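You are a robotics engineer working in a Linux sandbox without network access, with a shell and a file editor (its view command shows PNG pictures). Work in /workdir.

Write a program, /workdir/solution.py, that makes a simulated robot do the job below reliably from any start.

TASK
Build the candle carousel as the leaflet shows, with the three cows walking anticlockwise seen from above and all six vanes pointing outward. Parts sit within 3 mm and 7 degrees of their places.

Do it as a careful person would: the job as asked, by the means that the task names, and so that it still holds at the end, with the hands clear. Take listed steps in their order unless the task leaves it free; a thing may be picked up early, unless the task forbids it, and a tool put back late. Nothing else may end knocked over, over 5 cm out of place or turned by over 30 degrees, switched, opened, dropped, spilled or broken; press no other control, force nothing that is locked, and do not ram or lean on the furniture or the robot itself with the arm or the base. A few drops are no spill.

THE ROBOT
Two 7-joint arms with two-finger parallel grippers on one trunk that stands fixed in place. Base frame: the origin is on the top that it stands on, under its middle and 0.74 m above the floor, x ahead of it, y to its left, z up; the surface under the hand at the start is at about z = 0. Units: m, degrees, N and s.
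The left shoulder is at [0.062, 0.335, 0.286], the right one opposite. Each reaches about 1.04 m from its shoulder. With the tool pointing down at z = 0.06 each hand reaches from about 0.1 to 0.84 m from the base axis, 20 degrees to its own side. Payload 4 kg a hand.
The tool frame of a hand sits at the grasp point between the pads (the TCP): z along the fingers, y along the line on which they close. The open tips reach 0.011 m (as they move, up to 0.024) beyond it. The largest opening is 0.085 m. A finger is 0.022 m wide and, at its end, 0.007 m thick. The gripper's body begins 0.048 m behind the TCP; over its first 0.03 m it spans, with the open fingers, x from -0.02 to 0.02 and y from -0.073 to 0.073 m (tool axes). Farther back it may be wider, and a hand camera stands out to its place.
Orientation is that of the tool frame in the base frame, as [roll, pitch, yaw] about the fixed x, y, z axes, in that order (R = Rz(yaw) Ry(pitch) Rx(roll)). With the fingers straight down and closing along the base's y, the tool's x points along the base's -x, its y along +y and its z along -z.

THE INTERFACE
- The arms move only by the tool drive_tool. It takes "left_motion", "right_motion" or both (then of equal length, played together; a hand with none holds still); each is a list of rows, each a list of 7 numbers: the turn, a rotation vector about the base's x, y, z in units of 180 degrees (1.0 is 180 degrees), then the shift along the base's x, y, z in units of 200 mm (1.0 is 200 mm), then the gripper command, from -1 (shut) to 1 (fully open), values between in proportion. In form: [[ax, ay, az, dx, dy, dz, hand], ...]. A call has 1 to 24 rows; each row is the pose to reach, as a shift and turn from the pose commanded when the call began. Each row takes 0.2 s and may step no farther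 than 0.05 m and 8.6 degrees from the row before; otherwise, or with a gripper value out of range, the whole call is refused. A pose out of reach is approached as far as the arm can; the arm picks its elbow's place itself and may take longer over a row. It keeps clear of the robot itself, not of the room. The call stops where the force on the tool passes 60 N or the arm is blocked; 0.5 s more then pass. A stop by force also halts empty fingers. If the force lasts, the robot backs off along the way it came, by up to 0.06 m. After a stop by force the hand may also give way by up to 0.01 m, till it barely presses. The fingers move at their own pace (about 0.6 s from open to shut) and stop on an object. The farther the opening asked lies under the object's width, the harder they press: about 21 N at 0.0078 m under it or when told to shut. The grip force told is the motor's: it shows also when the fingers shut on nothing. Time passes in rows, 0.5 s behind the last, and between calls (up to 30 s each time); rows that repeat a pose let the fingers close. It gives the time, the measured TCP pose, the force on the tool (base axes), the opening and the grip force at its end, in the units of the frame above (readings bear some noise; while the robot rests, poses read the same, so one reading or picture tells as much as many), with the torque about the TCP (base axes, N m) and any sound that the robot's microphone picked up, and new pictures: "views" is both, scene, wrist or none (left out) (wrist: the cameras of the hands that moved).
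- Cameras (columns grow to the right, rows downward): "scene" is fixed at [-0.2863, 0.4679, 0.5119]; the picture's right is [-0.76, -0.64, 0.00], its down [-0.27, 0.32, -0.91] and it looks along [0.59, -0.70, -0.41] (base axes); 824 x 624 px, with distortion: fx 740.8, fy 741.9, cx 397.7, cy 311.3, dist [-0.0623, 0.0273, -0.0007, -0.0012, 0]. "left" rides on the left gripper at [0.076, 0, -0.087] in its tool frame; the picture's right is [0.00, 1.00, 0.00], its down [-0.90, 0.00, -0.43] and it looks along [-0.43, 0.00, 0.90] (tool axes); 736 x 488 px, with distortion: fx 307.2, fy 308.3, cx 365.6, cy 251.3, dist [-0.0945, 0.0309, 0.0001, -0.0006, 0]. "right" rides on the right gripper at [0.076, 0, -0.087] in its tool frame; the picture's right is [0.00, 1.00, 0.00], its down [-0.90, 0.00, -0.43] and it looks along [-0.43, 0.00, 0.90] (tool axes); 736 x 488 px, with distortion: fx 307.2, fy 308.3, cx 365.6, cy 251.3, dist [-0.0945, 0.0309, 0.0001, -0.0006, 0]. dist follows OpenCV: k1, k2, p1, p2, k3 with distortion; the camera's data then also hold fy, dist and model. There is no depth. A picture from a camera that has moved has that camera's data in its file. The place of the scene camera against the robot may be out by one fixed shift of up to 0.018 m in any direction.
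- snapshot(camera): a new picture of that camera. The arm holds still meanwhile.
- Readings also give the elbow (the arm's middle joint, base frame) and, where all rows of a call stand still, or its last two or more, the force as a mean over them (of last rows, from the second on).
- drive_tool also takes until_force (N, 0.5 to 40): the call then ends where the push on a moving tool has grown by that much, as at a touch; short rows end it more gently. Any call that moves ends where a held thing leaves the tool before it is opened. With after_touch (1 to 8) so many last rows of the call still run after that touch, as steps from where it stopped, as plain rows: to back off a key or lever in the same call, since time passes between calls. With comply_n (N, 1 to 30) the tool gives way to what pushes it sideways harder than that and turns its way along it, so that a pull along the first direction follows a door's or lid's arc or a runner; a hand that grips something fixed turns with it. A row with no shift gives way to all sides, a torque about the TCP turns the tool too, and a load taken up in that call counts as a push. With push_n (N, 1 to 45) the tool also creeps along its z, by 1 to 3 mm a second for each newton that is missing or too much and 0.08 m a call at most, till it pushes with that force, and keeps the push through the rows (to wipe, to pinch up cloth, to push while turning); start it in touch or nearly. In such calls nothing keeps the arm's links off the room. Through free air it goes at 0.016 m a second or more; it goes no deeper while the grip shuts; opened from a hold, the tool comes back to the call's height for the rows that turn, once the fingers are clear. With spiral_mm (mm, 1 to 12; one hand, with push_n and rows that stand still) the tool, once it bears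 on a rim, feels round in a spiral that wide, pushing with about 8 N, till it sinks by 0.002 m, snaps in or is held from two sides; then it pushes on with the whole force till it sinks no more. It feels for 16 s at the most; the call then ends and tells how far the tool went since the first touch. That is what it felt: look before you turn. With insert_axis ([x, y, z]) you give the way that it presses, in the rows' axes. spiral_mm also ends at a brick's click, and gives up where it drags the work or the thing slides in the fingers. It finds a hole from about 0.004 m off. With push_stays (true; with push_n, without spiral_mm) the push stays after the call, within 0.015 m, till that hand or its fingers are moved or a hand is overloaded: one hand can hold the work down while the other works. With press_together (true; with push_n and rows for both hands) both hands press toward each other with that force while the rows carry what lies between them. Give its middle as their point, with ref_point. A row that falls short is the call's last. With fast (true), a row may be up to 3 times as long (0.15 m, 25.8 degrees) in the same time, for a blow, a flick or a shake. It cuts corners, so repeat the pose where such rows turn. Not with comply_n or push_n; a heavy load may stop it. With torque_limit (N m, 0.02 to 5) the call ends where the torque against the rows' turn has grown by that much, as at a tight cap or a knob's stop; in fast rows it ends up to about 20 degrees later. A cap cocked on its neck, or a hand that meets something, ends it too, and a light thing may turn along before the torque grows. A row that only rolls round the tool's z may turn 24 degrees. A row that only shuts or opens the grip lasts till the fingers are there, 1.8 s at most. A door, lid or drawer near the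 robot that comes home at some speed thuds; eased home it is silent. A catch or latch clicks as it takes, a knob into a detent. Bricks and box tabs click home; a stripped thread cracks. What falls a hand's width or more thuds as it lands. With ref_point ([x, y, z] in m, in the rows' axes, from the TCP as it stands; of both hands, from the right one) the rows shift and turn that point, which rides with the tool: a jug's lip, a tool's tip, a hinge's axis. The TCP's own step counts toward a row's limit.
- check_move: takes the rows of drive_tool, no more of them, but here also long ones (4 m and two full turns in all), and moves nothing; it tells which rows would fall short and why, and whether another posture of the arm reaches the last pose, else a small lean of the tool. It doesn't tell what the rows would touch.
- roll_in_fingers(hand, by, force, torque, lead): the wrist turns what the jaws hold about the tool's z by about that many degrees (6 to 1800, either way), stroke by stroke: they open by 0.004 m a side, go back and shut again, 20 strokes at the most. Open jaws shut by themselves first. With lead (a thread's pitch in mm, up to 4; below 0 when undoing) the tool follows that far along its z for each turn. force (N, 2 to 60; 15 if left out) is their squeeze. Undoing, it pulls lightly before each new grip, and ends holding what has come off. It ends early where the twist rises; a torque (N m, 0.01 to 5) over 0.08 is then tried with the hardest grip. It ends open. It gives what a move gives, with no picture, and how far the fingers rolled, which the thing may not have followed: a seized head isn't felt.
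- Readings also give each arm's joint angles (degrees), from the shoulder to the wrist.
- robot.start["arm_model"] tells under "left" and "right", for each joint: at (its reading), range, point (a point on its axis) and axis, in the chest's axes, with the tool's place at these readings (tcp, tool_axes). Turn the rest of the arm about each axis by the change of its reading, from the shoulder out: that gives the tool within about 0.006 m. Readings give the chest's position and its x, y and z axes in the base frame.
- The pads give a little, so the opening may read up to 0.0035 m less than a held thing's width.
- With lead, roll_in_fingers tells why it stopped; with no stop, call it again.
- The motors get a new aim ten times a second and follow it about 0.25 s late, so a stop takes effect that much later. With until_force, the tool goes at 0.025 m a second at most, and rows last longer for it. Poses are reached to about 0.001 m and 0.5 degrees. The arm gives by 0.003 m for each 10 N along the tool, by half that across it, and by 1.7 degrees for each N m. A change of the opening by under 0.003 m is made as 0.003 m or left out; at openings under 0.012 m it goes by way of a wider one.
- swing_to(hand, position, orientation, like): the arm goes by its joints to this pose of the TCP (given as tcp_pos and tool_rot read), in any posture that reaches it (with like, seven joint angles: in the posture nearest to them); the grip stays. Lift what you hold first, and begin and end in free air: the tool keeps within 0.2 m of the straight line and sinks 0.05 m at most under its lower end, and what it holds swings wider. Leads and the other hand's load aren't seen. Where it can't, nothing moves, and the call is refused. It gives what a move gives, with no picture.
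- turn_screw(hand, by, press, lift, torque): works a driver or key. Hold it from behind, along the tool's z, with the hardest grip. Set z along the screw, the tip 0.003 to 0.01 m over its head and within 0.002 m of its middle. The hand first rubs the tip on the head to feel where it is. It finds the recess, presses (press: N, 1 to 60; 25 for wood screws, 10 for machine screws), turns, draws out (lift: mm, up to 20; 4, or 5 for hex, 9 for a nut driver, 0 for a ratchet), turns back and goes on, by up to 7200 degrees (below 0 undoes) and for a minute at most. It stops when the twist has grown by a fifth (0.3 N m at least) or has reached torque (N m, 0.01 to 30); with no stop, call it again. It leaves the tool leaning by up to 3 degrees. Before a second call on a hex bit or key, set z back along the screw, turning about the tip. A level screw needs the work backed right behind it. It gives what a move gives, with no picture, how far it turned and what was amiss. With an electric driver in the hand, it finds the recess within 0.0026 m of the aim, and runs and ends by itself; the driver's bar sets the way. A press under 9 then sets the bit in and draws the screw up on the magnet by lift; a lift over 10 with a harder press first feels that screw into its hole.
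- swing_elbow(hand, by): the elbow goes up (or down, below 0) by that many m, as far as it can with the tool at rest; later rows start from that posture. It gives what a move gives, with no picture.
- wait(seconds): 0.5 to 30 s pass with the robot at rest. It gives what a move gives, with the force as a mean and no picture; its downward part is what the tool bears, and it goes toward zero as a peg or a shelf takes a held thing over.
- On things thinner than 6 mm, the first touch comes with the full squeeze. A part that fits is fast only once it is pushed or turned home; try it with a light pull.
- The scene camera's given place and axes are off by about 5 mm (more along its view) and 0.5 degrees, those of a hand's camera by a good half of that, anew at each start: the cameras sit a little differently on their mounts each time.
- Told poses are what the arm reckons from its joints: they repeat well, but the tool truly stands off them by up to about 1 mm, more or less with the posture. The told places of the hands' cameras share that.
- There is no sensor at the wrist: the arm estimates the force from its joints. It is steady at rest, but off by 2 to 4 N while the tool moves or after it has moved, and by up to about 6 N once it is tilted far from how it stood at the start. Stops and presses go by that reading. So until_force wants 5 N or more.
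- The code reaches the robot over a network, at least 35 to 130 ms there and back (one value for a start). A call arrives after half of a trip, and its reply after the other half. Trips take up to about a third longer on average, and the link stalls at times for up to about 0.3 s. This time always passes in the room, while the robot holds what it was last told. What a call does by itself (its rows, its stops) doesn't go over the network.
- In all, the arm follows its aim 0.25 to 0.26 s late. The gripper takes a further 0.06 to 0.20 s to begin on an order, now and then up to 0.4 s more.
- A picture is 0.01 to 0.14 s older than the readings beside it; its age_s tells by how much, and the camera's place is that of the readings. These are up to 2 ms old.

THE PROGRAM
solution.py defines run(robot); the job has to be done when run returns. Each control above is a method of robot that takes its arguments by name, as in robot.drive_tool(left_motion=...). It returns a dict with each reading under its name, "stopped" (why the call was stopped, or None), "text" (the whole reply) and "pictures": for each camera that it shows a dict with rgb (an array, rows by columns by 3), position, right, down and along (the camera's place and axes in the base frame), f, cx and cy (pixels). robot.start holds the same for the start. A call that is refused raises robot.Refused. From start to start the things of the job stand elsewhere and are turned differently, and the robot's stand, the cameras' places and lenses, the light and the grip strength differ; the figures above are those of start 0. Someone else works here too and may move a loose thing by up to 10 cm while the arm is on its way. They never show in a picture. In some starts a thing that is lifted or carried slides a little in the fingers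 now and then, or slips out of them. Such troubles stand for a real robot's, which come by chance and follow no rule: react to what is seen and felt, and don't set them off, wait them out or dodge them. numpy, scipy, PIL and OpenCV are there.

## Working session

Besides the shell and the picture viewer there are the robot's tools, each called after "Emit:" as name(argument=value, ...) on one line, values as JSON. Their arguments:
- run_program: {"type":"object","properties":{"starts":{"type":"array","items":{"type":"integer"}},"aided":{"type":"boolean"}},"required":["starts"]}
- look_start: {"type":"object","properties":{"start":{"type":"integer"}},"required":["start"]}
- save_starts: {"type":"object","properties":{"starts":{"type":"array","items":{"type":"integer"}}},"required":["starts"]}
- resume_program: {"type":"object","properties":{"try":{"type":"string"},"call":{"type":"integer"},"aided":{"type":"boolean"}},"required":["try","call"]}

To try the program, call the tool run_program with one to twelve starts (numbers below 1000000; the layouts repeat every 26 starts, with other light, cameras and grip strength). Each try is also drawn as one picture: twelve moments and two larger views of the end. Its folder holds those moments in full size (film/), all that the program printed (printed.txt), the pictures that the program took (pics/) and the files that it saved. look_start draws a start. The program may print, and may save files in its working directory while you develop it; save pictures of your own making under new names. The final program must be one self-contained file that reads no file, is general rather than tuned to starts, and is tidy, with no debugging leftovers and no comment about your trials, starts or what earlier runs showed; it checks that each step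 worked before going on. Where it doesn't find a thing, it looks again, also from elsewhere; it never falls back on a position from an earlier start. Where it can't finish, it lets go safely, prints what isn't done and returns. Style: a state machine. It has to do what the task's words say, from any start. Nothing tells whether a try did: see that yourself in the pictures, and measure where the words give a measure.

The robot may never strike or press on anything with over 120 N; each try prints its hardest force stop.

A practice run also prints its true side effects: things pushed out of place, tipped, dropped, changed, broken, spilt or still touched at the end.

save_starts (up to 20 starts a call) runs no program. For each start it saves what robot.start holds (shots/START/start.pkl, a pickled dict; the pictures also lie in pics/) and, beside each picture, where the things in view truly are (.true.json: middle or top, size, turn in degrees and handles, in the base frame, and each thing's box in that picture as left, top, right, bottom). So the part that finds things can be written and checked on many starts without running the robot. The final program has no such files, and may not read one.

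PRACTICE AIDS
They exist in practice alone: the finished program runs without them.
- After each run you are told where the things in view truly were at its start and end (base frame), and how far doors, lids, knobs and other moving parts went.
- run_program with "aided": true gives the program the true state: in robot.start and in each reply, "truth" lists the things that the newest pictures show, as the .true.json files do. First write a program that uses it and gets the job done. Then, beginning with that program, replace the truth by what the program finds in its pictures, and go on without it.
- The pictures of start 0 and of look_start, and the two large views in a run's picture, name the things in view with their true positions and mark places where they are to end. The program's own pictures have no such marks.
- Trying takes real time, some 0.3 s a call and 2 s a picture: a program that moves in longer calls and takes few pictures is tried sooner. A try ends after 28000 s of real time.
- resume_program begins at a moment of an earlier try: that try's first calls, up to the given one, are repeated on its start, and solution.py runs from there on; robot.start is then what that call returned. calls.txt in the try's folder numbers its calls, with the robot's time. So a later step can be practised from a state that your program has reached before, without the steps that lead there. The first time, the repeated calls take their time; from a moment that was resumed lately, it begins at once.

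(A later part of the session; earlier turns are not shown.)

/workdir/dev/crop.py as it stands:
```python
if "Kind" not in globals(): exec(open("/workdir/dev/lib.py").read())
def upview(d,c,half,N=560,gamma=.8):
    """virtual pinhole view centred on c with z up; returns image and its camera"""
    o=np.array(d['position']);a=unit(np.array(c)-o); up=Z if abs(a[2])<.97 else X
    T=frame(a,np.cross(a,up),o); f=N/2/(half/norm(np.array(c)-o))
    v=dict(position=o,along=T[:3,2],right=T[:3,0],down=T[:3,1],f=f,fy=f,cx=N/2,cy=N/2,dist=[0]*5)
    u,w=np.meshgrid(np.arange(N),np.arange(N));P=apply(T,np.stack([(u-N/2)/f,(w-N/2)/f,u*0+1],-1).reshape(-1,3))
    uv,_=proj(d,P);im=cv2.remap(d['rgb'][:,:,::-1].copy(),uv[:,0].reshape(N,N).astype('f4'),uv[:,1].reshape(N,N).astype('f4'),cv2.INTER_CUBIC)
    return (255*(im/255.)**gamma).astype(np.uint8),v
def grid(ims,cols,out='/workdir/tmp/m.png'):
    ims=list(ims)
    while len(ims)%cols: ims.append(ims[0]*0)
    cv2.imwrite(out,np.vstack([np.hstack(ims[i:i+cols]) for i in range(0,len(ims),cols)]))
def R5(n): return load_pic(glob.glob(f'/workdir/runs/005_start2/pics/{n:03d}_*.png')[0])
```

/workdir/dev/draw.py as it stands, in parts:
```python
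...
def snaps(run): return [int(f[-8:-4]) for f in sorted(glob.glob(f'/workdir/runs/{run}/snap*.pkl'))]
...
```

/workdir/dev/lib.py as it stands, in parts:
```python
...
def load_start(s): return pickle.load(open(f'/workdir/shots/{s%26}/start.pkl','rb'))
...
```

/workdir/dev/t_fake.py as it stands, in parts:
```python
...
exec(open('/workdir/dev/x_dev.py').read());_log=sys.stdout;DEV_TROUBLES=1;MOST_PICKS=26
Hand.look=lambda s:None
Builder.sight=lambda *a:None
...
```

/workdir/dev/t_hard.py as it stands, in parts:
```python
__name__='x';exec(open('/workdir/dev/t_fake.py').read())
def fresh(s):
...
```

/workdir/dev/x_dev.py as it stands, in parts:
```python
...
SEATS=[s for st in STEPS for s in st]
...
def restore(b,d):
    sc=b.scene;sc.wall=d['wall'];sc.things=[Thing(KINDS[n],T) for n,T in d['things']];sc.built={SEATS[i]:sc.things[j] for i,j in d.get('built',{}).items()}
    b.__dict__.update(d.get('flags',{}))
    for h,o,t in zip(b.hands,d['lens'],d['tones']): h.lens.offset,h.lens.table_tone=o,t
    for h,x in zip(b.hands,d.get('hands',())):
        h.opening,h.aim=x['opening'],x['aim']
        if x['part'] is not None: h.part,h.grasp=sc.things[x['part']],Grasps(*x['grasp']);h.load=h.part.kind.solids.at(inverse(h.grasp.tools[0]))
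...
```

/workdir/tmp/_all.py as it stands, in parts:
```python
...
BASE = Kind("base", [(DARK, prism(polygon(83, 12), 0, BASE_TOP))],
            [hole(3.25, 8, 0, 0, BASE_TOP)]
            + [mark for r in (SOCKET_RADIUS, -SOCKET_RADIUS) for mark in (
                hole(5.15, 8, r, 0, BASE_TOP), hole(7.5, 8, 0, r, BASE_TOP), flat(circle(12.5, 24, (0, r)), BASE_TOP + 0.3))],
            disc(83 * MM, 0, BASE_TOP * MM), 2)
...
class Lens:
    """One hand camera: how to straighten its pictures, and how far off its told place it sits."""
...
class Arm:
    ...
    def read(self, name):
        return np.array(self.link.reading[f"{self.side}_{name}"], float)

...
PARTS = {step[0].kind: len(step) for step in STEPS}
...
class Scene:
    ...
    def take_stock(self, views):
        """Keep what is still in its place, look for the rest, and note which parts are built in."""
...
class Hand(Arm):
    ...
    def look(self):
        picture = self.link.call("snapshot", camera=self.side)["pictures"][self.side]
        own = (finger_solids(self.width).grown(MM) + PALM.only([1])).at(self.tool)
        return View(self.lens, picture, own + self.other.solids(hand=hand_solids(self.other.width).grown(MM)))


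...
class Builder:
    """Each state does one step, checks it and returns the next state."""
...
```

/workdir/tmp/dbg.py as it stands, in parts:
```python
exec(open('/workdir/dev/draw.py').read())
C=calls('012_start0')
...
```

```bash
cd /workdir && cat src/f_colour.py src/f_find.py
```

```text
# ------------------------------------------------------------------ colours, and finding things by them

# Each paint as a few clouds of tones (see tones) relative to the table's: middle, and the root of the spread.
PAINTS = (
    (TOP, (-1.20, -0.100, 0.070), (0.600, 0.030, 0.070, -0.020, -0.024, 0.030)),
    (TOP, (-0.30, -0.068, 0.033), (0.200, 0.007, 0.032, -0.006, -0.009, 0.014)),
    (TOP, (-0.00, 0.004, -0.003), (0.158, 0.007, 0.024, -0.005, -0.006, 0.012)),
    (LIGHT, (-0.45, -0.411, 0.160), (0.300, 0.015, 0.053, -0.017, -0.012, 0.019)),
    (LIGHT, (0.16, -0.275, 0.092), (0.208, 0.032, 0.039, -0.015, -0.012, 0.014)),
    (LIGHT, (0.41, -0.213, 0.051), (0.170, 0.011, 0.034, -0.015, -0.012, 0.018)),
    (DARK, (-1.04, -0.217, 0.298), (0.300, 0.016, 0.072, -0.006, -0.028, 0.026)),
    (DARK, (-0.43, -0.165, 0.242), (0.171, 0.026, 0.058, -0.020, -0.027, 0.019)),
    (DARK, (-0.21, -0.018, 0.144), (0.185, 0.045, 0.051, -0.038, -0.035, 0.019)),
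    (BROWN, (-0.90, -0.321, 0.283), (0.242, 0.002, 0.048, -0.013, -0.008, 0.023)),
    (BROWN, (-0.23, -0.225, 0.197), (0.179, 0.030, 0.051, -0.017, -0.018, 0.014)),
    (RED, (-1.32, -0.112, 1.178), (0.329, 0.008, 0.078, 0.010, -0.043, 0.147)),
    (RED, (-0.30, 0.110, 0.666), (0.314, 0.035, 0.034, -0.157, -0.063, 0.094)),
    (HIDE, (-0.85, -0.348, 0.481), (0.395, 0.100, 0.082, -0.100, -0.056, 0.053)),
    (HIDE, (-0.34, -0.242, 0.399), (0.273, 0.095, 0.080, -0.059, -0.040, 0.023)),
    (GREEN, (-1.49, -0.394, -0.249), (0.391, -0.072, 0.129, -0.049, 0.047, 0.149)),
    (GREEN, (-0.54, -0.414, -0.419), (0.275, 0.037, 0.098, -0.003, 0.084, 0.079)),
    (WHITE, (-0.17, 0.001, 0.047), (0.191, 0.017, 0.040, -0.020, -0.007, 0.034)),
    (WHITE, (0.39, 0.100, -0.061), (0.258, 0.015, 0.024, -0.028, -0.006, 0.024)),
)
TONE_LOW, TONE_STEP, TONE_COUNT = np.array([-3, -1, -0.9], "f4"), np.array([0.1, 0.016, 0.016], "f4"), (42, 88, 160)


def tones(rgb):
    """Lightness, blueness and redness on a logarithmic scale."""
    logs = np.log(np.asarray(rgb, "f4") + 6)
    return np.stack([logs[..., 1], logs[..., 2] - logs[..., 1], logs[..., 0] - logs[..., 1]], -1)


@functools.cache
def tone_table():
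    """For each paint and tone, from -1 (surely not this paint) to 1 (surely it)."""
    grid = TONE_LOW + TONE_STEP * np.indices(TONE_COUNT, "f4").reshape(3, -1).T
    density = np.zeros((8, len(grid)), "f4")
    for paint, middle, numbers in PAINTS:
        root = np.zeros((3, 3), "f4")
        root[np.tril_indices(3)] = numbers
        off = (grid - np.array(middle, "f4")) @ np.linalg.inv(root).T
        density[paint] += (1 + (off * off).sum(1) / 8) ** -5.5 / np.linalg.det(root)
    return (2 * density / (density.sum(0) + 0.3) - 1).astype("f2")


def evidence(view, paints, known=(), low=(0, 0), high=CANVAS, above=1.0, depth=FAR):
    """How far each pixel of a window speaks for each paint. Known things explain their own pixels,
    and those that reach over the given height may hide what is looked for."""
    window = slice(low[1], high[1]), slice(low[0], high[0])
    if view.tone_index is None:
        tone = tones(cv2.GaussianBlur(view.rgb.astype("f4"), (0, 0), 0.8)) - view.lens.table_tone.astype("f4")
        cell = np.rint((tone - TONE_LOW) / TONE_STEP).astype(np.int32)
        view.tone_index = np.ravel_multi_index(cell.transpose(2, 0, 1), TONE_COUNT, mode="clip").astype(np.int32)
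    maps = np.array([tone_table()[paint][view.tone_index[window]] for paint in paints], "f4")
    explained, hidden = np.zeros((2, *view.range.shape), np.uint8)
    for thing in known:
        if view.faces(thing):
            for paint, points in zip(thing.shape.colours, thing.shape.pieces):
                points = apply(thing.place, points)
                for mask, applies in ((explained, paint in paints), (hidden, points[:, 2].max() > above)):
                    if applies:
                        view.paint(mask, points, 1)
    explained = cv2.dilate(explained[window], np.ones((4, 4))) > 0
    maps = np.where(explained, np.minimum(maps, 0), maps)
    return np.where(hidden[window] > 0, np.maximum(maps, -0.25), maps) * (view.range[window] > depth)


def table_tone(views):
    """The commonest tone in the middle of the work top, as one camera sees it."""
    points = np.stack(np.meshgrid(np.arange(0.08, 0.5, 0.006), np.arange(-0.35, 0.3, 0.006), [0.0]), -1).reshape(-1, 3)
    found = []
    for view in views:
        pixels = view.project(points)[0]
        found.append(tones(sample(view.rgb, pixels[view.sees(pixels)])))
    found = np.vstack(found)
    tone = np.median(found, 0)
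    for radius in (0.1, 0.06, 0.04, 0.03, 0.03, 0.03):
        tone = np.median(found[norm((found - tone) * [0.1, 1, 1]) < radius], 0)
    return tone


class Judge:
    """Scores places of a shape by how much of its paint it covers in some views, and how little else."""

    def __init__(self, shape, belief, views, known):
        centre, reach = apply(belief.place, shape.middle), shape.radius + 2.5 * belief.spread[3:].max() + 0.005
        points, normals, self.areas, colours, self.shown = shape.patches
        self.middle, self.normals = shape.middle, normals.T.astype("f4")
        self.points = np.vstack([points.T, np.ones(len(points))]).astype("f4")
        paints, self.layers = np.unique(colours, return_inverse=True)
        self.windows = []
        for view in views:
            pixel, depth = view.project(centre)
            half = reach * view.lens.focal / max(depth - reach, 0.03) * (1 + 0.3 * norm(pixel - CENTRE) / view.lens.focal)
            low, high = (np.clip(pixel + sign * half, 0, CANVAS).astype(int) for sign in (-1, 1))
            if depth > 0.04 and (high - low).min() > 8:
                maps = np.pad(evidence(view, list(paints), known, low, high, centre[2] + 4 * MM, depth + 5 * MM), ((0, 0), (2, 2), (2, 2)))
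                lens = np.array([[view.lens.focal, 0, CENTRE[0] - low[0] + 2], [0, view.lens.focal, CENTRE[1] - low[1] + 2], [0, 0, 1]])
                self.windows.append((view.pose[:3, 3], lens @ inverse(view.pose)[:3], depth, maps, view.lens.focal))
        self.focus(0.3 * MM)

    def focus(self, blur):
        self.blurred = [np.vstack([cv2.GaussianBlur(layer, (0, 0), max(blur * focal / depth, 0.5)) for layer in maps])
                        for _, _, depth, maps, focal in self.windows]

    def __call__(self, places):
        """The area in square metres that fits less the area that does not, and the area that is in sight."""
        score, sighted = np.zeros((2, len(places)))
        for (eye, projection, depth, maps, _), image in zip(self.windows, self.blurred):
            sight = unit(np.einsum("nji,nj->ni", places[:, :3, :3], eye - places[:, :3, 3]) - self.middle)
            weights = np.maximum(sight.astype("f4") @ self.normals, 0) * self.shown[np.rint(3 * sight + 3).astype(int) @ [49, 7, 1]]
            u, v, w = ((projection @ places).transpose(1, 0, 2).reshape(-1, 4).astype("f4") @ self.points).reshape(3, len(places), -1)
            w = 1 / np.maximum(w, 0.02)
            rows = np.clip(v * w, 0, maps.shape[1] - 1) + (self.layers * maps.shape[1]).astype("f4")
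            found = cv2.remap(image, u * w, rows, cv2.INTER_LINEAR)
            weights *= w * w
            score += (weights * found) @ self.areas * depth ** 2
            sighted += (weights * (np.abs(found) > 0.02)) @ self.areas * depth ** 2
        return score, sighted

    def rate(self, thing):
        (thing.score,), (sighted,) = self(thing.place[None])
        thing.cover = thing.score / (sighted + 2e-5)


def distinct(kind, places, count, apart=0.004):
    """The first places that differ from those before them."""
    marks = kind.shape.middle + kind.shape.radius * 0.6 * np.array([Z, -Z, X, Y][:4 if kind.symmetry == 1 else 2])
    spots = np.einsum("nij,kj->nki", places[:, :3, :3], marks) + places[:, None, :3, 3]
    chosen, free = [], np.ones(len(places), bool)
    while free.any() and len(chosen) < count:
        chosen.append(np.argmax(free))
        free &= norm(spots - spots[chosen[-1]]).max(1) > apart
    return chosen


def search(kind, belief, judge, tries):
    """The places that the colours speak for most, found by narrowing down a random crowd."""
    random = np.random.default_rng(1)
    points = kind.shape.points[ConvexHull(kind.shape.points).vertices]

    def rated(places):
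        places[:, 2, 3] -= np.minimum((places[:, 2, :3] @ points.T).min(1) + places[:, 2, 3] + MM, 0)
        return judge(places)[0] - 2e-6 * len(judge.windows) * (belief.miss(places) ** 2).sum(1)

    places = belief.varied(np.tile(belief.place, (tries, 1, 1)), 9, random)
    places[0] = belief.place
    for share, children, step in ((1 / 12, 8, 4), (1 / 24, 10, 3), (1 / 50, 14, 2.2), (1 / 100, 20, 1.6), (0, 30, 1.1), (0, 30, 0.7), (0, 30, 0.5)):
        judge.focus(step * 0.6 * MM)
        places = places[np.argsort(-rated(places))[:tries // 4]]
        places = places[distinct(kind, places, max(round(tries * share), 4), 0.005)]
        spread = np.repeat([step * MM / (0.45 * kind.shape.radius), step * MM], 3)
        for _ in range(2):
            brood = belief.varied(np.repeat(places, children, 0), spread * 0.8, random)
            brood[::children] = places
            best = rated(brood).reshape(-1, children).argmax(1)
            places = brood[best + children * np.arange(len(places))]
    scores = rated(places)
    order = np.argsort(-scores)
    return places[order][scores[order] >= scores.max() - 0.2 * abs(scores.max())]


def recognise(kind, belief, views, known, tries=600):
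    """The thing at its best place within the belief, with how well its colours and its edges fit there.
    With no tries, only the edges draw it from the believed place."""
    judge = Judge(kind.shape, belief, views, known)
    if not judge.windows:
        return None
    options, places = [], list(search(kind, belief, judge, tries)) if tries else [belief.place]
    if belief.spread[:3].min() > 0.6:
        places += [place @ twin for place in places[:2] for twin in kind.twins]
    for place in places:
        thing = Thing(kind, place)
        near = Belief(place, 6, 3 * MM, shift(thing.middle)) if belief.spread[:3].max() > 0.6 else belief
        fit([thing], [near], views, known, ROUGH[1:])
        judge.rate(thing)
        options.append(thing)
    most = max([abs(thing.score) for thing in options] + [1e-9])
    return max(options, key=lambda thing: 0.6 * thing.score / most + thing.support)


def track(things, beliefs, views, known, loose_views=()):
    """Follow a part, and the things beside it, from their believed places. Edges that run side by side
    can hold a fit at a wrong place, so the part starts from several."""
    kind, belief, options = things[0].kind, beliefs[0], []
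    judge = Judge(kind.shape, belief, views, [*known, *things[1:]])
    scattered = belief.varied(np.tile(belief.place, (8, 1, 1)), 9, np.random.default_rng(0))
    for start in (belief.place, *search(kind, belief, judge, 600), *scattered):
        trial = [Thing(kind, start)] + [Thing(thing.kind, thing.place) for thing in things[1:]]
        fit(trial, beliefs, views, known, ROUGH if start is belief.place else ROUGH[1:], loose_views)
        judge.rate(trial[0])
        surprise = math.log(1 + (belief.miss(trial[0].place) ** 2).sum() / 4)
        options.append((np.mean([t.support for t in trial[1:]] + [0]) / 2 + trial[0].support + 0.2 * trial[0].cover - 0.04 * surprise, trial))
        if trial[0].support > 0.85:
            break
    for thing, best in zip(things, max(options, key=lambda option: option[0])[1]):
        thing.place, thing.support, thing.cover = best.place, best.support, best.cover


# ------------------------------------------------------------------ finding things anywhere on the work top

CELL = 0.003
GRID = np.stack(np.meshgrid(np.arange(0, 0.69, CELL), np.arange(-0.63, 0.63, CELL), [0.0], indexing="ij"), -1)[:, :, 0]


def chart(views, paints, heights, known=()):
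    """What the views say together for any of these paints, on level planes over the work top."""
    total, weight = np.zeros((2, len(heights), *GRID.shape[:2]), "f4")
    for view in views:
        found = evidence(view, paints, known, above=min(heights) + 6 * MM).max(0)
        for k, z in enumerate(heights):
            pixels, depth = view.project(GRID + z * Z)
            way = view.pose[:3, 3] - z * Z - GRID
            share = way[..., 2] ** 2 / (way * way).sum(-1) * view.sees(pixels) * (depth > 0.05)
            total[k] += share * sample(found, pixels)
            weight[k] += share
    return total / (weight + 0.15)


def footprint(bodies, place, origin, size):
    """The cells of a chart that these convex bodies stand over."""
    cells = np.zeros(size, np.uint8)
    for points in bodies:
        corners = (apply(place, points)[:, 1::-1] - origin[1::-1]) / CELL
        cv2.fillConvexPoly(cells, cv2.convexHull(np.rint(16 * corners).astype(np.int32)), 1, shift=4)
    return cells


def peaks(scores, count, apart):
    """The highest cells of a stack of charts, no two of them near each other."""
    best, layers = scores.max(0), scores.argmax(0)
    for _ in range(count):
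        cell = np.unravel_index(best.argmax(), best.shape)
        yield best[cell], layers[cell], GRID[cell]
        best = np.where(norm(GRID - GRID[cell]) < apart, -9, best)


def stamped(bodies, ground, headings, count=3, allowed=True):
    """The level places where the bodies' footprint lies best on a chart, with a rim that does not."""
    half = int(max(norm(points[:, :2]).max() for points in bodies) / CELL) + 5
    scores = []
    for degrees in headings:
        inside = footprint(bodies, turn(Z, degrees), np.full(3, -half * CELL), (2 * half + 1,) * 2).astype("f4")
        rim = cv2.dilate(inside, np.ones((7, 7))) - inside
        stamp = (inside - 0.7 * rim) / (inside.sum() + 0.7 * rim.sum())
        scores.append(cv2.filter2D(ground, -1, stamp, borderType=cv2.BORDER_CONSTANT))
    return [(score, upright(point, headings[k])) for score, k, point in peaks(np.where(allowed, scores, -9), count, 0.015)]


def taken(known):
    cells = np.zeros(GRID.shape[:2], bool)
    for thing in known:
        if thing.shape.colours[0] in (DARK, BROWN, WHITE):
            cells |= footprint(thing.shape.pieces, thing.place, GRID[0, 0], cells.shape) > 0
    return cells


def find_wall(views):
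    """The y of the wall on the right: a little before the work top's colour ends, as the wall's foot is shaded."""
    change = (chart(views, [WHITE], [0])[0] - chart(views, [TOP], [0])[0])[int(0.12 / CELL):int(0.42 / CELL)].mean(0)
    step = np.convolve(change, [-1] * 8 + [1] * 8, "same")
    ys = GRID[0, :, 1]
    return ys[np.where((ys > ys[8]) & (ys < -0.3), step, -99).argmax()] + 7 * MM


def find_leaflets(views):
    """The carousel's leaflet, and the one to its left, of which the near end is in sight."""
    ground = (chart(views, [WHITE], [0])[0] - chart(views, [TOP], [0])[0]) / 2
    headings = np.arange(-6, 6.1)
    first = stamped([cuboid(0, 24, -210, 210, 0, 1)], ground, headings, 1)[0][1]
    beside = (GRID[..., 1] > first[1, 3] + 0.24) & (np.abs(GRID[..., 0] - first[0, 3]) < 0.06)
    end = stamped([cuboid(0, 24, 0, 120, 0, 1)], ground, headings, 1, beside)[0][1]
    return [Thing(LEAFLET, first), Thing(LEAFLET, end @ shift(0.21 * Y))]


def find_flat(kind, views, known):
    """A wooden thing that stands level on the work top."""
    top = [kind.shape.points[:, 2].max()]
    if kind is PANE_RACK:
        ground, allowed = -chart(views, [TOP], [0.01])[0], np.abs(GRID[..., 1] - 0.34) < 0.11
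    else:
        own = [BROWN, LIGHT] if kind is FRAME else kind.shape.colours[:1]
        wood = (chart(views, own + [DARK, BROWN], top, known)[0] + chart(views, own, top, known)[0]) / 2
        ground, allowed = np.maximum(wood, chart(views, [LIGHT, RED, HIDE], top)[0] / 2 - 0.4), True
    headings = [0] if kind in (BASE, PANE_RACK) else np.arange(0, 360 / kind.symmetry, 3)
    options = []
    for score, place in stamped(kind.shape.pieces, np.where(taken(known), -1, ground), headings, 1 if kind is BASE else 3, allowed):
        thing = Thing(kind, place)
        if kind is BASE:
            fit([thing], [standing(thing.place, 0.01, 4 * MM)], views, known, ROUGH[:2])
            find_turn(thing, views, known)
        fit([thing], [standing(thing.place, 3, 4 * MM)], views, known, ROUGH)
        thing.cover = 1.5 * score
        options.append(thing)
    return max(options, key=merit)


def find_turn(thing, views, known):
    """Turn a nearly round thing about its axis till its holes lie on those in the pictures."""
    views = nearest_views(views, thing.middle, 4)
    half = 180 / thing.kind.symmetry
    options = [Thing(thing.kind, thing.place @ turn(Z, degrees)) for degrees in np.arange(-half, half, 5)]
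    thing.place = max(options, key=lambda t: fit([t], [Belief(t.place, (0.01, 0.01, 3), 0.5 * MM, t.place)], views, known, FINE[:2])).place


def standing(place, degrees, metres):
    """The belief in a thing that can only slide and turn on what it stands on."""
    return Belief(place, (0.05, 0.05, degrees), (metres, metres, 0.1 * MM))


def anyhow(kind, point, metres):
    """The belief in a thing that lies in any way with its middle near a point."""
    return Belief(shift(point - kind.shape.middle), 120, metres, shift(point))


def nearest_views(views, point, count):
    views = [view for view in views if view.sees(view.project(point[None])[0])[0] and view.project(point)[1] > 0.05]
    return sorted(views, key=lambda view: norm(view.pose[:3, 3] - point))[:count]


def seeds(kind, views, known, heights, count, upright_only=False):
    """Points where unexplained paint of this kind is thickest."""
    size = 0.02 if kind is PLATTER else 0.004
    volume = chart(views, [HIDE, GREEN] if kind is COW else kind.shape.colours[:1], heights, known)
    volume = ndimage.gaussian_filter(volume.mean(0, keepdims=True) if upright_only else volume, (0, size / CELL, size / CELL))
    volume[:, taken(thing for thing in known if thing.kind is LEAFLET)] = -1
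    volume[:, GRID[..., 1] > min([thing.place[1, 3] - 0.04 for thing in known if thing.kind is PANE_RACK] + [1])] = -1
    return [point + heights[k] * Z for score, k, point in peaks(volume, count, 0.025) if score > -0.6]


def hunches(kind, views, known):
    """Beliefs to try for a loose part: first as it usually stands, then lying in any way, at last high up."""
    if kind in (PILLAR, CANDLE):
        heights = TRAY_TOP * MM + kind.shape.points[:, 2].max() * np.array([0.15, 0.4, 0.65, 0.9])
        for point in seeds(kind, views, known, heights, 3, True):
            yield Belief(shift((*point[:2], TRAY_TOP * MM)), (0.15, 0.15, 0.01), (3 * MM, 3 * MM, 0.2 * MM)), 100
    if kind is PLATTER:
        for point in seeds(kind, views, known, [0.02, 0.03, 0.04], 2):
            yield Belief(shift((*point[:2], 0.022)), (13, 13, 0.01), 6 * MM), 3000
            yield Belief(shift((*point[:2], 0.02)), (16, 16, 0.01), 5 * MM), 8000
            yield Belief(shift(point), 120, 10 * MM), 6000
        return
    for heights, count in (((0.006, 0.018, 0.03, 0.045), 4), (np.arange(0.06, 0.2, 0.015), 2)):
        for point in seeds(kind, views, known, heights, count):
            yield anyhow(kind, point, 0.3 * kind.shape.radius), 3000


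def convincing(thing):
    return thing is not None and thing.support > (0.7 if thing.kind is PLATTER else 0.55) and merit(thing) > 0


def merit(thing):
    return -9 if thing is None else thing.cover + thing.support - {COW: 1.0, CANDLE: 1.1, CROSSBAR: 1.1}.get(thing.kind, 1.3)


def find_loose(kind, views, known):
    """One more part of this kind, or None."""
    best = None
    for belief, tries in hunches(kind, views, known):
        thing = recognise(kind, belief, nearest_views(views, apply(belief.place, kind.shape.middle), 6), known, tries)
        if thing and kind is PLATTER:
            find_turn(thing, views, known)
            track([thing], [Belief(thing.place, 2, 2.5 * MM)], nearest_views(views, thing.place[:3, 3], 8), known)
        best = max(best, thing, key=merit)
        if convincing(best):
            return best
    return best if merit(best) > -0.3 else None


CALIBRATION = ((16, 7), (12, 5), (8, 4), (6, 3), (4, 2))


def calibrate(things, views, known, stages):
    """Fit things and cameras together, which tells how the cameras sit on the hands."""
    beliefs = [standing(thing.place, 3, 3 * MM) if thing.shape.colours[0] in (DARK, BROWN) else Belief(thing.place, 0.2 if not thing.kind.symmetry else 3, MM)
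               for thing in things]
    others = [thing for thing in known if thing not in things and thing.kind is not LEAFLET]
    fit(things, beliefs, views, others, stages, loose_lenses=True)
    fit(things, beliefs, views, others, FINE, views, True)
```

```bash
cd /workdir && cat src/e_vision.py; sed -n 1,60p src/d_parts.py
```

```text
# ------------------------------------------------------------------ pictures and edges

CANVAS = (792, 536)
CENTRE = np.array(CANVAS) / 2
GAMMA, FAR = 1.9, 2.0
AROUND = unit(np.array(list(itertools.product((-2, -0.5, 0.5, 2), repeat=3))))


class Lens:
    """One hand camera: how to straighten its pictures, and how far off its told place it sits."""

    def __init__(self, picture):
        self.focal = float(picture["f"])
        given = np.array([[picture["f"], 0, picture["cx"]], [0, picture["fy"], picture["cy"]], [0, 0, 1.0]])
        wanted = np.array([[self.focal, 0, CENTRE[0]], [0, self.focal, CENTRE[1]], [0, 0, 1.0]])
        self.maps = cv2.initUndistortRectifyMap(given, np.array(picture["dist"], float), None, wanted, CANVAS, cv2.CV_32FC1)
        height, width = picture["rgb"].shape[:2]
        self.covered = (np.abs(self.maps[0] - width / 2) < width / 2 - 3) & (np.abs(self.maps[1] - height / 2) < height / 2 - 3)
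        self.offset = np.eye(4)
        self.table_tone = np.zeros(3)


class View:
    """A straightened picture with the place it was taken from and the robot parts that block it."""

    def __init__(self, lens, picture, blocking):
        self.lens = lens
        self.rgb = cv2.remap(np.ascontiguousarray(picture["rgb"]), *lens.maps, cv2.INTER_CUBIC, borderMode=cv2.BORDER_REPLICATE)
        self.told = frame(picture["along"], np.array(picture["right"], float), picture["position"])
        self.offset, self.tone_index = np.eye(4), None
        self.range = lens.covered * np.float32(2 * FAR)
        for solid in zip(blocking.poses, blocking.halves, blocking.radii):
            self.block_out(*solid)

    def block_out(self, place, half, radius):
        """Note how far each pixel sees before it meets a rounded box."""
        outline = np.zeros(self.range.shape, np.uint8)
        self.paint(outline, apply(place, np.sign(AROUND) * half + 1.06 * radius * AROUND), 1)
        rows, columns = np.nonzero(outline)
        camera = inverse(place) @ self.pose
        rays = camera[:3, :2] @ (np.array([columns, rows]) - CENTRE[:, None]) / self.lens.focal + camera[:3, 2:3]
        met = ((-np.sign(rays) * (half + radius)[:, None] - camera[:3, 3:]) / rays).max(0)
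        self.range[rows, columns] = np.minimum(self.range[rows, columns], met)

    @property
    def pose(self):
        return self.told @ self.lens.offset @ self.offset

    def project(self, points):
        """Pixels and depths of points in the base frame."""
        seen = apply(inverse(self.pose), points)
        depth = np.maximum(seen[..., 2:], 1e-3)
        return seen[..., :2] * (self.lens.focal / depth) + CENTRE, seen[..., 2]

    def paint(self, image, points, value):
        """Fill the outline of a convex body."""
        pixels, depth = self.project(points)
        if (depth > 0.01).any():
            outline = cv2.convexHull(np.rint(8 * np.clip(pixels[depth > 0.01], -3000, 3000)).astype(np.int32))
            cv2.fillConvexPoly(image, outline, value, shift=3)

    def faces(self, thing):
        """Whether some of a thing may be in the picture."""
        pixel, depth = self.project(apply(thing.place, thing.shape.middle))
        return depth > 0.04 and (np.abs(pixel - CENTRE) < CENTRE + thing.shape.radius * self.lens.focal / depth).all()

    def sees(self, pixels, depth=FAR):
        return sample(self.range, pixels, cv2.INTER_NEAREST) > depth


def sample(image, pixels, how=cv2.INTER_LINEAR):
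    """The picture's values at pixels of any array shape; zero outside it."""
    count = pixels[..., 0].size
    rows = np.zeros((-(-count // 256) or 1, 256, 2), "f4")
    rows.reshape(-1, 2)[:count] = pixels.reshape(-1, 2)
    return cv2.remap(image, rows, None, how).reshape(-1, *image.shape[2:])[:count].reshape(pixels.shape[:-1] + image.shape[2:])


class Edges:
    """Points on a thing's visible edges in one view, and the steps in brightness found across them."""

    def __init__(self, view, shape, place, others, reach, spacing=3.0):
        eye = view.pose[:3, 3]
        own_eye = apply(inverse(place), eye)
        pixel = norm(own_eye - shape.middle) / view.lens.focal
        edge, share = shape.outline(own_eye, pixel * max(spacing, shape.radius / pixel / 30))
        a, b = shape.points[shape.edges[edge]].transpose(1, 0, 2)
        points = a + share[:, None] * (b - a)
        pixels, depth = view.project(apply(place, points))
        keep = np.flatnonzero(view.sees(pixels, depth) & (depth > 0.03))
        keep = keep[~shape.hulls.hide(points[keep], own_eye, -0.05 * MM)]
        for other_shape, other_place in others:
            to_other = inverse(other_place) @ place
            middle = apply(inverse(to_other), other_shape.middle) - own_eye
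            sight = points[keep] - own_eye
            share_of_way = np.clip(sight @ middle / (sight * sight).sum(1), 0, 1)
            near = np.flatnonzero(norm(sight * share_of_way[:, None] - middle) < other_shape.radius)
            if len(near):
                hidden = other_shape.hulls.hide(apply(to_other, points[keep[near]] + 1.5 * MM * unit(-sight[near])),
                                                apply(to_other, own_eye), 0.3 * MM)
                keep = np.delete(keep, near[hidden])
        self.edge, self.share, self.points, self.pixels = edge[keep], share[keep], points[keep], pixels[keep]
        along = unit(view.project(apply(place, self.points + MM * unit(b - a)[keep]))[0] - self.pixels)
        self.normals = along[:, ::-1] * [1, -1]
        self.find_steps(view, along, depth[keep], reach)
        to_camera = inverse(view.pose) @ place
        seen = apply(to_camera, self.points)
        pull = np.column_stack([self.normals, -(self.normals * seen[:, :2]).sum(1) / seen[:, 2]]) * view.lens.focal / seen[:, 2:]
        self.by_camera = -np.hstack([np.cross(seen, pull), pull])
        pull = pull @ to_camera[:3, :3]
        self.by_thing = np.hstack([np.cross(self.points, pull), pull])

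    def find_steps(self, view, along, depth, reach):
        steps = np.arange(-reach - 2, reach + 2.1, 0.5)
        pixels = (self.pixels[:, None, None] + steps[:, None, None] * self.normals[:, None, None]
                  + np.array([-1.3, 0, 1.3])[:, None] * along[:, None, None])
        profile = sample(view.rgb, pixels).mean(2, dtype="f4") ** GAMMA
        size = norm(profile[:, 4:] + profile[:, 3:-1] - profile[:, 1:-3] - profile[:, :-4]) / 3
        before, peak, after = size[:, :-2], size[:, 1:-1], size[:, 2:]
        brightness = (profile[:, 3:-3].mean(2) + 30) ** (1 / GAMMA)
        contrast = peak / (GAMMA * brightness ** (GAMMA - 1)) / (1.6 + 0.02 * brightness)
        free = view.sees(pixels[:, 3:-3, 1], depth[:, None])
        self.strengths = ((peak > before) & (peak >= after) & free) * contrast ** 3 / (1 + contrast ** 3)
        self.offsets = steps[3:-3] + 0.25 * (before - after) / np.minimum(before + after - 2 * peak, -1e-6)

    def match(self, moved, blur):
        """Where the points are drawn to, and how firmly, if they have moved by so many pixels."""
        weights = self.strengths * np.exp(-0.5 * np.minimum(((self.offsets - moved[:, None]) / blur) ** 2, 50))
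        total = weights.sum(1) + 1e-9
        return (weights * self.offsets).sum(1) / total, total / (total + 0.25)


class Belief:
    """How far a thing may be from a place: degrees about and metres along the given axes."""

    def __init__(self, place, turns, shifts, axes=None):
        self.place, self.axes = place, shift(place[:3, 3]) if axes is None else axes
        self.spread = np.r_[np.radians(turns) * np.ones(3), np.multiply(shifts, np.ones(3))]
        t = inverse(self.axes) @ place
        carry = np.block([[t[:3, :3], np.zeros((3, 3))], [np.cross(np.eye(3), t[:3, 3]) @ t[:3, :3], t[:3, :3]]])
        self.whiten = carry / self.spread[:, None]

    def miss(self, places):
        t = inverse(self.axes) @ places @ inverse(self.place) @ self.axes
        return np.concatenate([rotation_vector(t), t[..., :3, 3]], -1) / self.spread

    def varied(self, places, spread, random):
        """The places, each moved at random along the axes as they ride with it."""
        axes = inverse(self.place) @ self.axes
        moves = twists(random.normal(size=(len(places), 6)) * np.minimum(spread, self.spread))
        level_axes = places @ axes
        level_axes[:, :3, :3] = self.axes[:3, :3]
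        return level_axes @ moves @ np.linalg.inv(level_axes) @ places


POSTURE_ERROR = Belief(np.eye(4), 0.1, 0.6 * MM)
MOUNT_ERROR = Belief(np.eye(4), 0.4, 3 * MM)
ROUGH = ((8, 3.0), (5, 2.0), (3, 1.2), (2, 0.7), (2, 0.5))
FINE = ROUGH[2:]


def fit(things, beliefs, views, others=(), stages=FINE, loose_views=(), loose_lenses=False):
    """Move the things till their edges lie on those in the pictures. A thing's support is the share of
    its edges that found one; the least of them is returned."""
    for view in loose_views:
        view.offset = np.eye(4)
    lenses = list(dict.fromkeys(view.lens for view in views)) if loose_lenses else []
    cameras = list(loose_views) + lenses
    slots = {owner: slice(6 * i, 6 * i + 6) for i, owner in enumerate(list(things) + cameras)}
    for reach, blur in stages:
        base, lean = np.zeros((6 * len(slots),) * 2), np.zeros(6 * len(slots))
        priors = [(thing, belief, thing.place) for thing, belief in zip(things, beliefs)]
        priors += [(camera, MOUNT_ERROR if camera in lenses else POSTURE_ERROR, camera.offset) for camera in cameras]
        for owner, belief, place in priors:
            base[slots[owner], slots[owner]] = belief.whiten.T @ belief.whiten
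            lean[slots[owner]] = -belief.whiten.T @ belief.miss(place)
        found = []
        for thing, view in itertools.product(things, views):
            if view.faces(thing):
                edges = Edges(view, thing.shape, thing.place, [(t.shape, t.place) for t in (*things, *others) if t is not thing], reach)
                owners = [thing] + [camera for camera in (view, view.lens) if camera in slots]
                found.append((thing, edges, np.r_[tuple(slots[owner] for owner in owners)],
                              np.hstack([edges.by_thing] + [edges.by_camera] * (len(owners) - 1))))
        step = np.zeros(len(lean))
        for _ in range(4):
            normal, side = base.copy(), lean.copy()
            for _, edges, index, jacobian in found:
                wanted, weight = edges.match(jacobian @ step[index], blur)
                weighted = jacobian.T * (weight / (0.25 + blur ** 2))
                normal[np.ix_(index, index)] += weighted @ jacobian
                side[index] += weighted @ wanted
            step = np.linalg.solve(normal, side)
        for thing in things:
            thing.place = thing.place @ twist(step[slots[thing]])
        for camera in cameras:
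            camera.offset = camera.offset @ twist(step[slots[camera]])
    for thing in things:
        weights = np.concatenate([edges.match(jacobian @ step[index], 0.5)[1] for t, edges, index, jacobian in found if t is thing] + [[]])
        thing.support = weights.sum() / 0.8 / (len(weights) + 8)
    return min(thing.support for thing in things)


# ------------------------------------------------------------------ the parts of the kit and the things round it

class Kind:
    """What a part looks like and what room it takes, in its own frame, which has z up when it is built in.
    Twins are turns after which it looks much the same."""

    def __init__(self, name, pieces, marks=(), solids=None, symmetry=1, twins=()):
        self.name, self.shape, self.symmetry, self.twins = name, Shape(pieces, marks), symmetry, twins
        self.solids = solids or join(block(points.min(0), points.max(0)) for _, points in pieces)


class Thing:
    """A thing at a place. Support and cover tell how well its edges and its colours fitted when it was found."""

    def __init__(self, kind, place):
        self.kind, self.shape, self.place = kind, kind.shape, place
        self.support = self.cover = self.score = 0.0

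    @property
    def middle(self):
        return apply(self.place, self.shape.middle)

    def solids(self):
        return self.kind.solids.at(self.place)


def spot(x, z, length, height):
    return sideways(circle(1, 12) * [length, height] + [x, z], 6)


def hole(half, sides, x, y, z, phase=0):
    return flat(polygon(half, sides, (x, y), phase), z)


def column(radius, low, high):
    return disc(radius * MM, low * MM, high * MM, 8)


BASE_TOP, SOCKET_RADIUS = 18, 69
BASE = Kind("base", [(DARK, prism(polygon(83, 12), 0, BASE_TOP))],
            [hole(3.25, 8, 0, 0, BASE_TOP)]
            + [mark for r in (SOCKET_RADIUS, -SOCKET_RADIUS) for mark in (
                hole(5.15, 8, r, 0, BASE_TOP), hole(7.5, 8, 0, r, BASE_TOP), flat(circle(12.5, 24, (0, r)), BASE_TOP + 0.3))],
            disc(83 * MM, 0, BASE_TOP * MM), 2)

PLATTER_TOP, SPINDLE_TOP, SLOT_RADIUS = 9.5, 142, 31
PLATTER = Kind("platter", [(LIGHT, prism(circle(49.85, 48), 0, PLATTER_TOP)),
                           (LIGHT, lathe((4, PLATTER_TOP), (4, SPINDLE_TOP - 0.7), (3.3, SPINDLE_TOP)))],
               [apply(turn(Z, a), flat(oblong(3.3, 7.3) + [SLOT_RADIUS, 0], PLATTER_TOP)) for a in (0, 120, 240)],
               disc(49.5 * MM, 0, PLATTER_TOP * MM) + column(4, -16, SPINDLE_TOP), 3)

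COW = Kind("cow", [(HIDE, sideways([(-18.7, 12.3), (10.4, 12.3), (10.4, 28), (-16.7, 28), (-18.7, 26)], 5.75)),
                   (HIDE, sideways([(10.4, 18), (17.7, 19.5), (19.8, 27.3), (16.5, 30.2), (10.4, 28)], 5.75)),
                   (WHITE, sideways([(19.8, 27.3), (23.4, 22.7), (21.2, 18.3), (17.7, 19.5)], 6)),
                   (HIDE, sideways([(-18.3, 2.8), (-14.8, 2.8), (-13.8, 12.3), (-18.7, 12.3)], 5.75)),
                   (HIDE, sideways([(5.6, 2.8), (9.2, 2.8), (10.4, 12.3), (4.6, 12.3)], 5.75)),
                   (GREEN, cuboid(-20.8, 14.2, -6.9, 6.9, 0, 2.8)), (GREEN, cuboid(-7, 7, -3, 3, -9, 0)),
                   (WHITE, spot(-9.7, 20.8, 5.2, 3.9)), (WHITE, spot(2.3, 18.5, 3.8, 3.4))],
```

```bash
cd /workdir && cat > dev/replay.py <<'EOF'
# replay helpers: builder(run,n) from a saved state, views_between(b,run,lo,hi)
import os,sys
__name__='x';exec(open('/workdir/dev/t_fake.py').read().split("Hand.look=")[0]);exec(open('/workdir/dev/draw.py').read())
def builder(run,n):
    d=pickle.load(open(f'/workdir/runs/{run}/state{n:04d}.pkl','rb'))
    class R: start=dict(load_start(0),**d['reading'])
    b=_B[0]=Builder(R);restore(b,d)
    for h in b.hands:
        for m in snaps(run):
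            s=pickle.load(open(f'/workdir/runs/{run}/snap{m:04d}.pkl','rb'))
            if s['side']==h.side:
                l=Lens(s['picture']);l.offset,l.table_tone=h.lens.offset,h.lens.table_tone;h.lens=l;break
    return b
def views_between(b,run,lo,hi):
    vs=[]
    for m in snaps(run):
        if lo<m<=hi:
            d=pickle.load(open(f'/workdir/runs/{run}/snap{m:04d}.pkl','rb'));b.link.reading.update(d['reading'])
            b.link.call=lambda *a,**k:{'pictures':{d['side']:d['picture']}}
            vs.append(b.hands[int(d['side']=='right')].look());vs[-1].n=m
    return vs
def listing(sc):
    for t in sc.things:
        seat=[SEATS.index(s) for s,p in sc.built.items() if p is t]
        if t.kind in PARTS or t.kind is BASE: print(f'  {t.kind.name:9s}',t.middle*1e3,'up',t.place[2,:3],f'yaw {np.degrees(np.arctan2(t.place[1,0],t.place[0,0])):.0f} s{t.support:.2f} c{t.cover:.2f}',seat)
EOF
cat > tmp/t1.py <<'EOF'
exec(open('/workdir/dev/replay.py').read())
b=builder('016_start5',460);vs=views_between(b,'016_start5',460,512);print(len(vs));listing(b.scene)
t=time.time();b.scene.take_stock(vs);print(time.time()-t);listing(b.scene)
EOF
export OPENBLAS_NUM_THREADS=1; timeout 560 python3 tmp/t1.py
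```

```text
16
  base      [282.3  -81.06   9.63] up [-0. -0.  1.] yaw 90 s0.00 c0.00 []
  platter   [283.02 -81.48  95.3 ] up [-0.  0.  1.] yaw 179 s0.00 c0.00 [0]
  pillar    [281.72 -12.27  75.86] up [ 0.01 -0.    1.  ] yaw 30 s0.00 c0.00 [4]
  pillar    [ 282.2  -150.13   76.25] up [0. 0. 1.] yaw -91 s0.00 c0.00 [5]
  hub       [ 94.43 -25.26  12.57] up [0. 0. 1.] yaw 54 s0.00 c0.00 []
  candle    [351.18 -81.63  38.93] up [-0.01 -0.02  1.  ] yaw 30 s0.00 c0.00 [7]
  candle    [213.29 -80.99  38.85] up [ 0. -0.  1.] yaw 1 s0.00 c0.00 [6]
  crossbar  [311.25   3.38 210.97] up [0.01 0.04 1.  ] yaw 84 s0.00 c0.00 []
  cow       [298.09 -54.37  44.62] up [ 0. -0.  1.] yaw 149 s0.00 c0.00 [3]
  cow       [252.   -82.4   44.85] up [ 0.01 -0.    1.  ] yaw -90 s0.00 c0.00 [1]
  cow       [ 299.1  -108.41   44.94] up [ 0.01 -0.01  1.  ] yaw 28 s0.00 c0.00 [2]
  vane      [ 121.16 -185.47    7.83] up [-0.25 -0.32  0.92] yaw -73 s0.00 c0.00 []
  vane      [331.02  41.54   9.93] up [ 0.09 -0.96  0.26] yaw 134 s0.00 c0.00 []
  vane      [443.3   16.07  29.9 ] up [-0.  0.  1.] yaw -0 s0.00 c0.00 []
  vane      [ 420.89 -152.97   29.83] up [0. 0. 1.] yaw 15 s0.00 c0.00 []
  vane      [443.23 -47.    29.84] up [-0.  0.  1.] yaw -0 s0.00 c0.00 []
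  vane      [461.84 199.74  10.19] up [ 0.1  -0.96  0.25] yaw -165 s0.00 c0.00 []
11.455775499343872
  base      [281.49 -80.34   9.8 ] up [-0. -0.  1.] yaw 90 s0.74 c0.00 []
  platter   [281.41 -80.58  95.41] up [0. 0. 1.] yaw 153 s0.80 c0.00 [0]
  pillar    [281.37 -11.69  76.02] up [-0. -0.  1.] yaw 30 s0.72 c0.00 [4]
  pillar    [ 281.33 -149.67   76.64] up [ 0. -0.  1.] yaw -91 s0.71 c0.00 [5]
  hub       [ 94.98 -25.32  13.32] up [ 0. -0.  1.] yaw 54 s0.87 c0.00 []
  candle    [349.88 -81.23  39.05] up [-0.02 -0.01  1.  ] yaw 30 s0.74 c0.00 [7]
  candle    [212.63 -80.4   39.55] up [-0. -0.  1.] yaw 0 s0.77 c0.00 [6]
  vane      [ 121.42 -184.34    8.04] up [-0.22 -0.31  0.93] yaw -73 s0.80 c0.00 []
  vane      [443.42  15.92  30.26] up [-0.  0.  1.] yaw -0 s0.81 c0.00 []
  vane      [ 420.64 -152.72   31.27] up [-0.01 -0.01  1.  ] yaw 15 s0.82 c0.00 []
  vane      [443.15 -47.05  30.64] up [0.   0.01 1.  ] yaw -0 s0.78 c0.00 []
  vane      [462.02 199.54  10.24] up [ 0.1  -0.96  0.25] yaw -165 s0.82 c0.00 []
  crossbar  [324.39   4.17  16.99] up [-0.07 -0.69  0.72] yaw -19 s0.75 c0.44 []
  cow       [250.75 -81.03  44.33] up [0.01 0.02 1.  ] yaw -91 s0.70 c0.56 []
  cow       [ 297.22 -106.89   45.51] up [0.01 0.   1.  ] yaw 29 s0.74 c0.46 []
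  cow       [296.64 -53.56  44.15] up [ 0.01 -0.01  1.  ] yaw 147 s0.74 c0.61 []
  vane      [311.81  35.35   7.69] up [-0.14 -0.73  0.67] yaw -169 s0.84 c0.61 []
```

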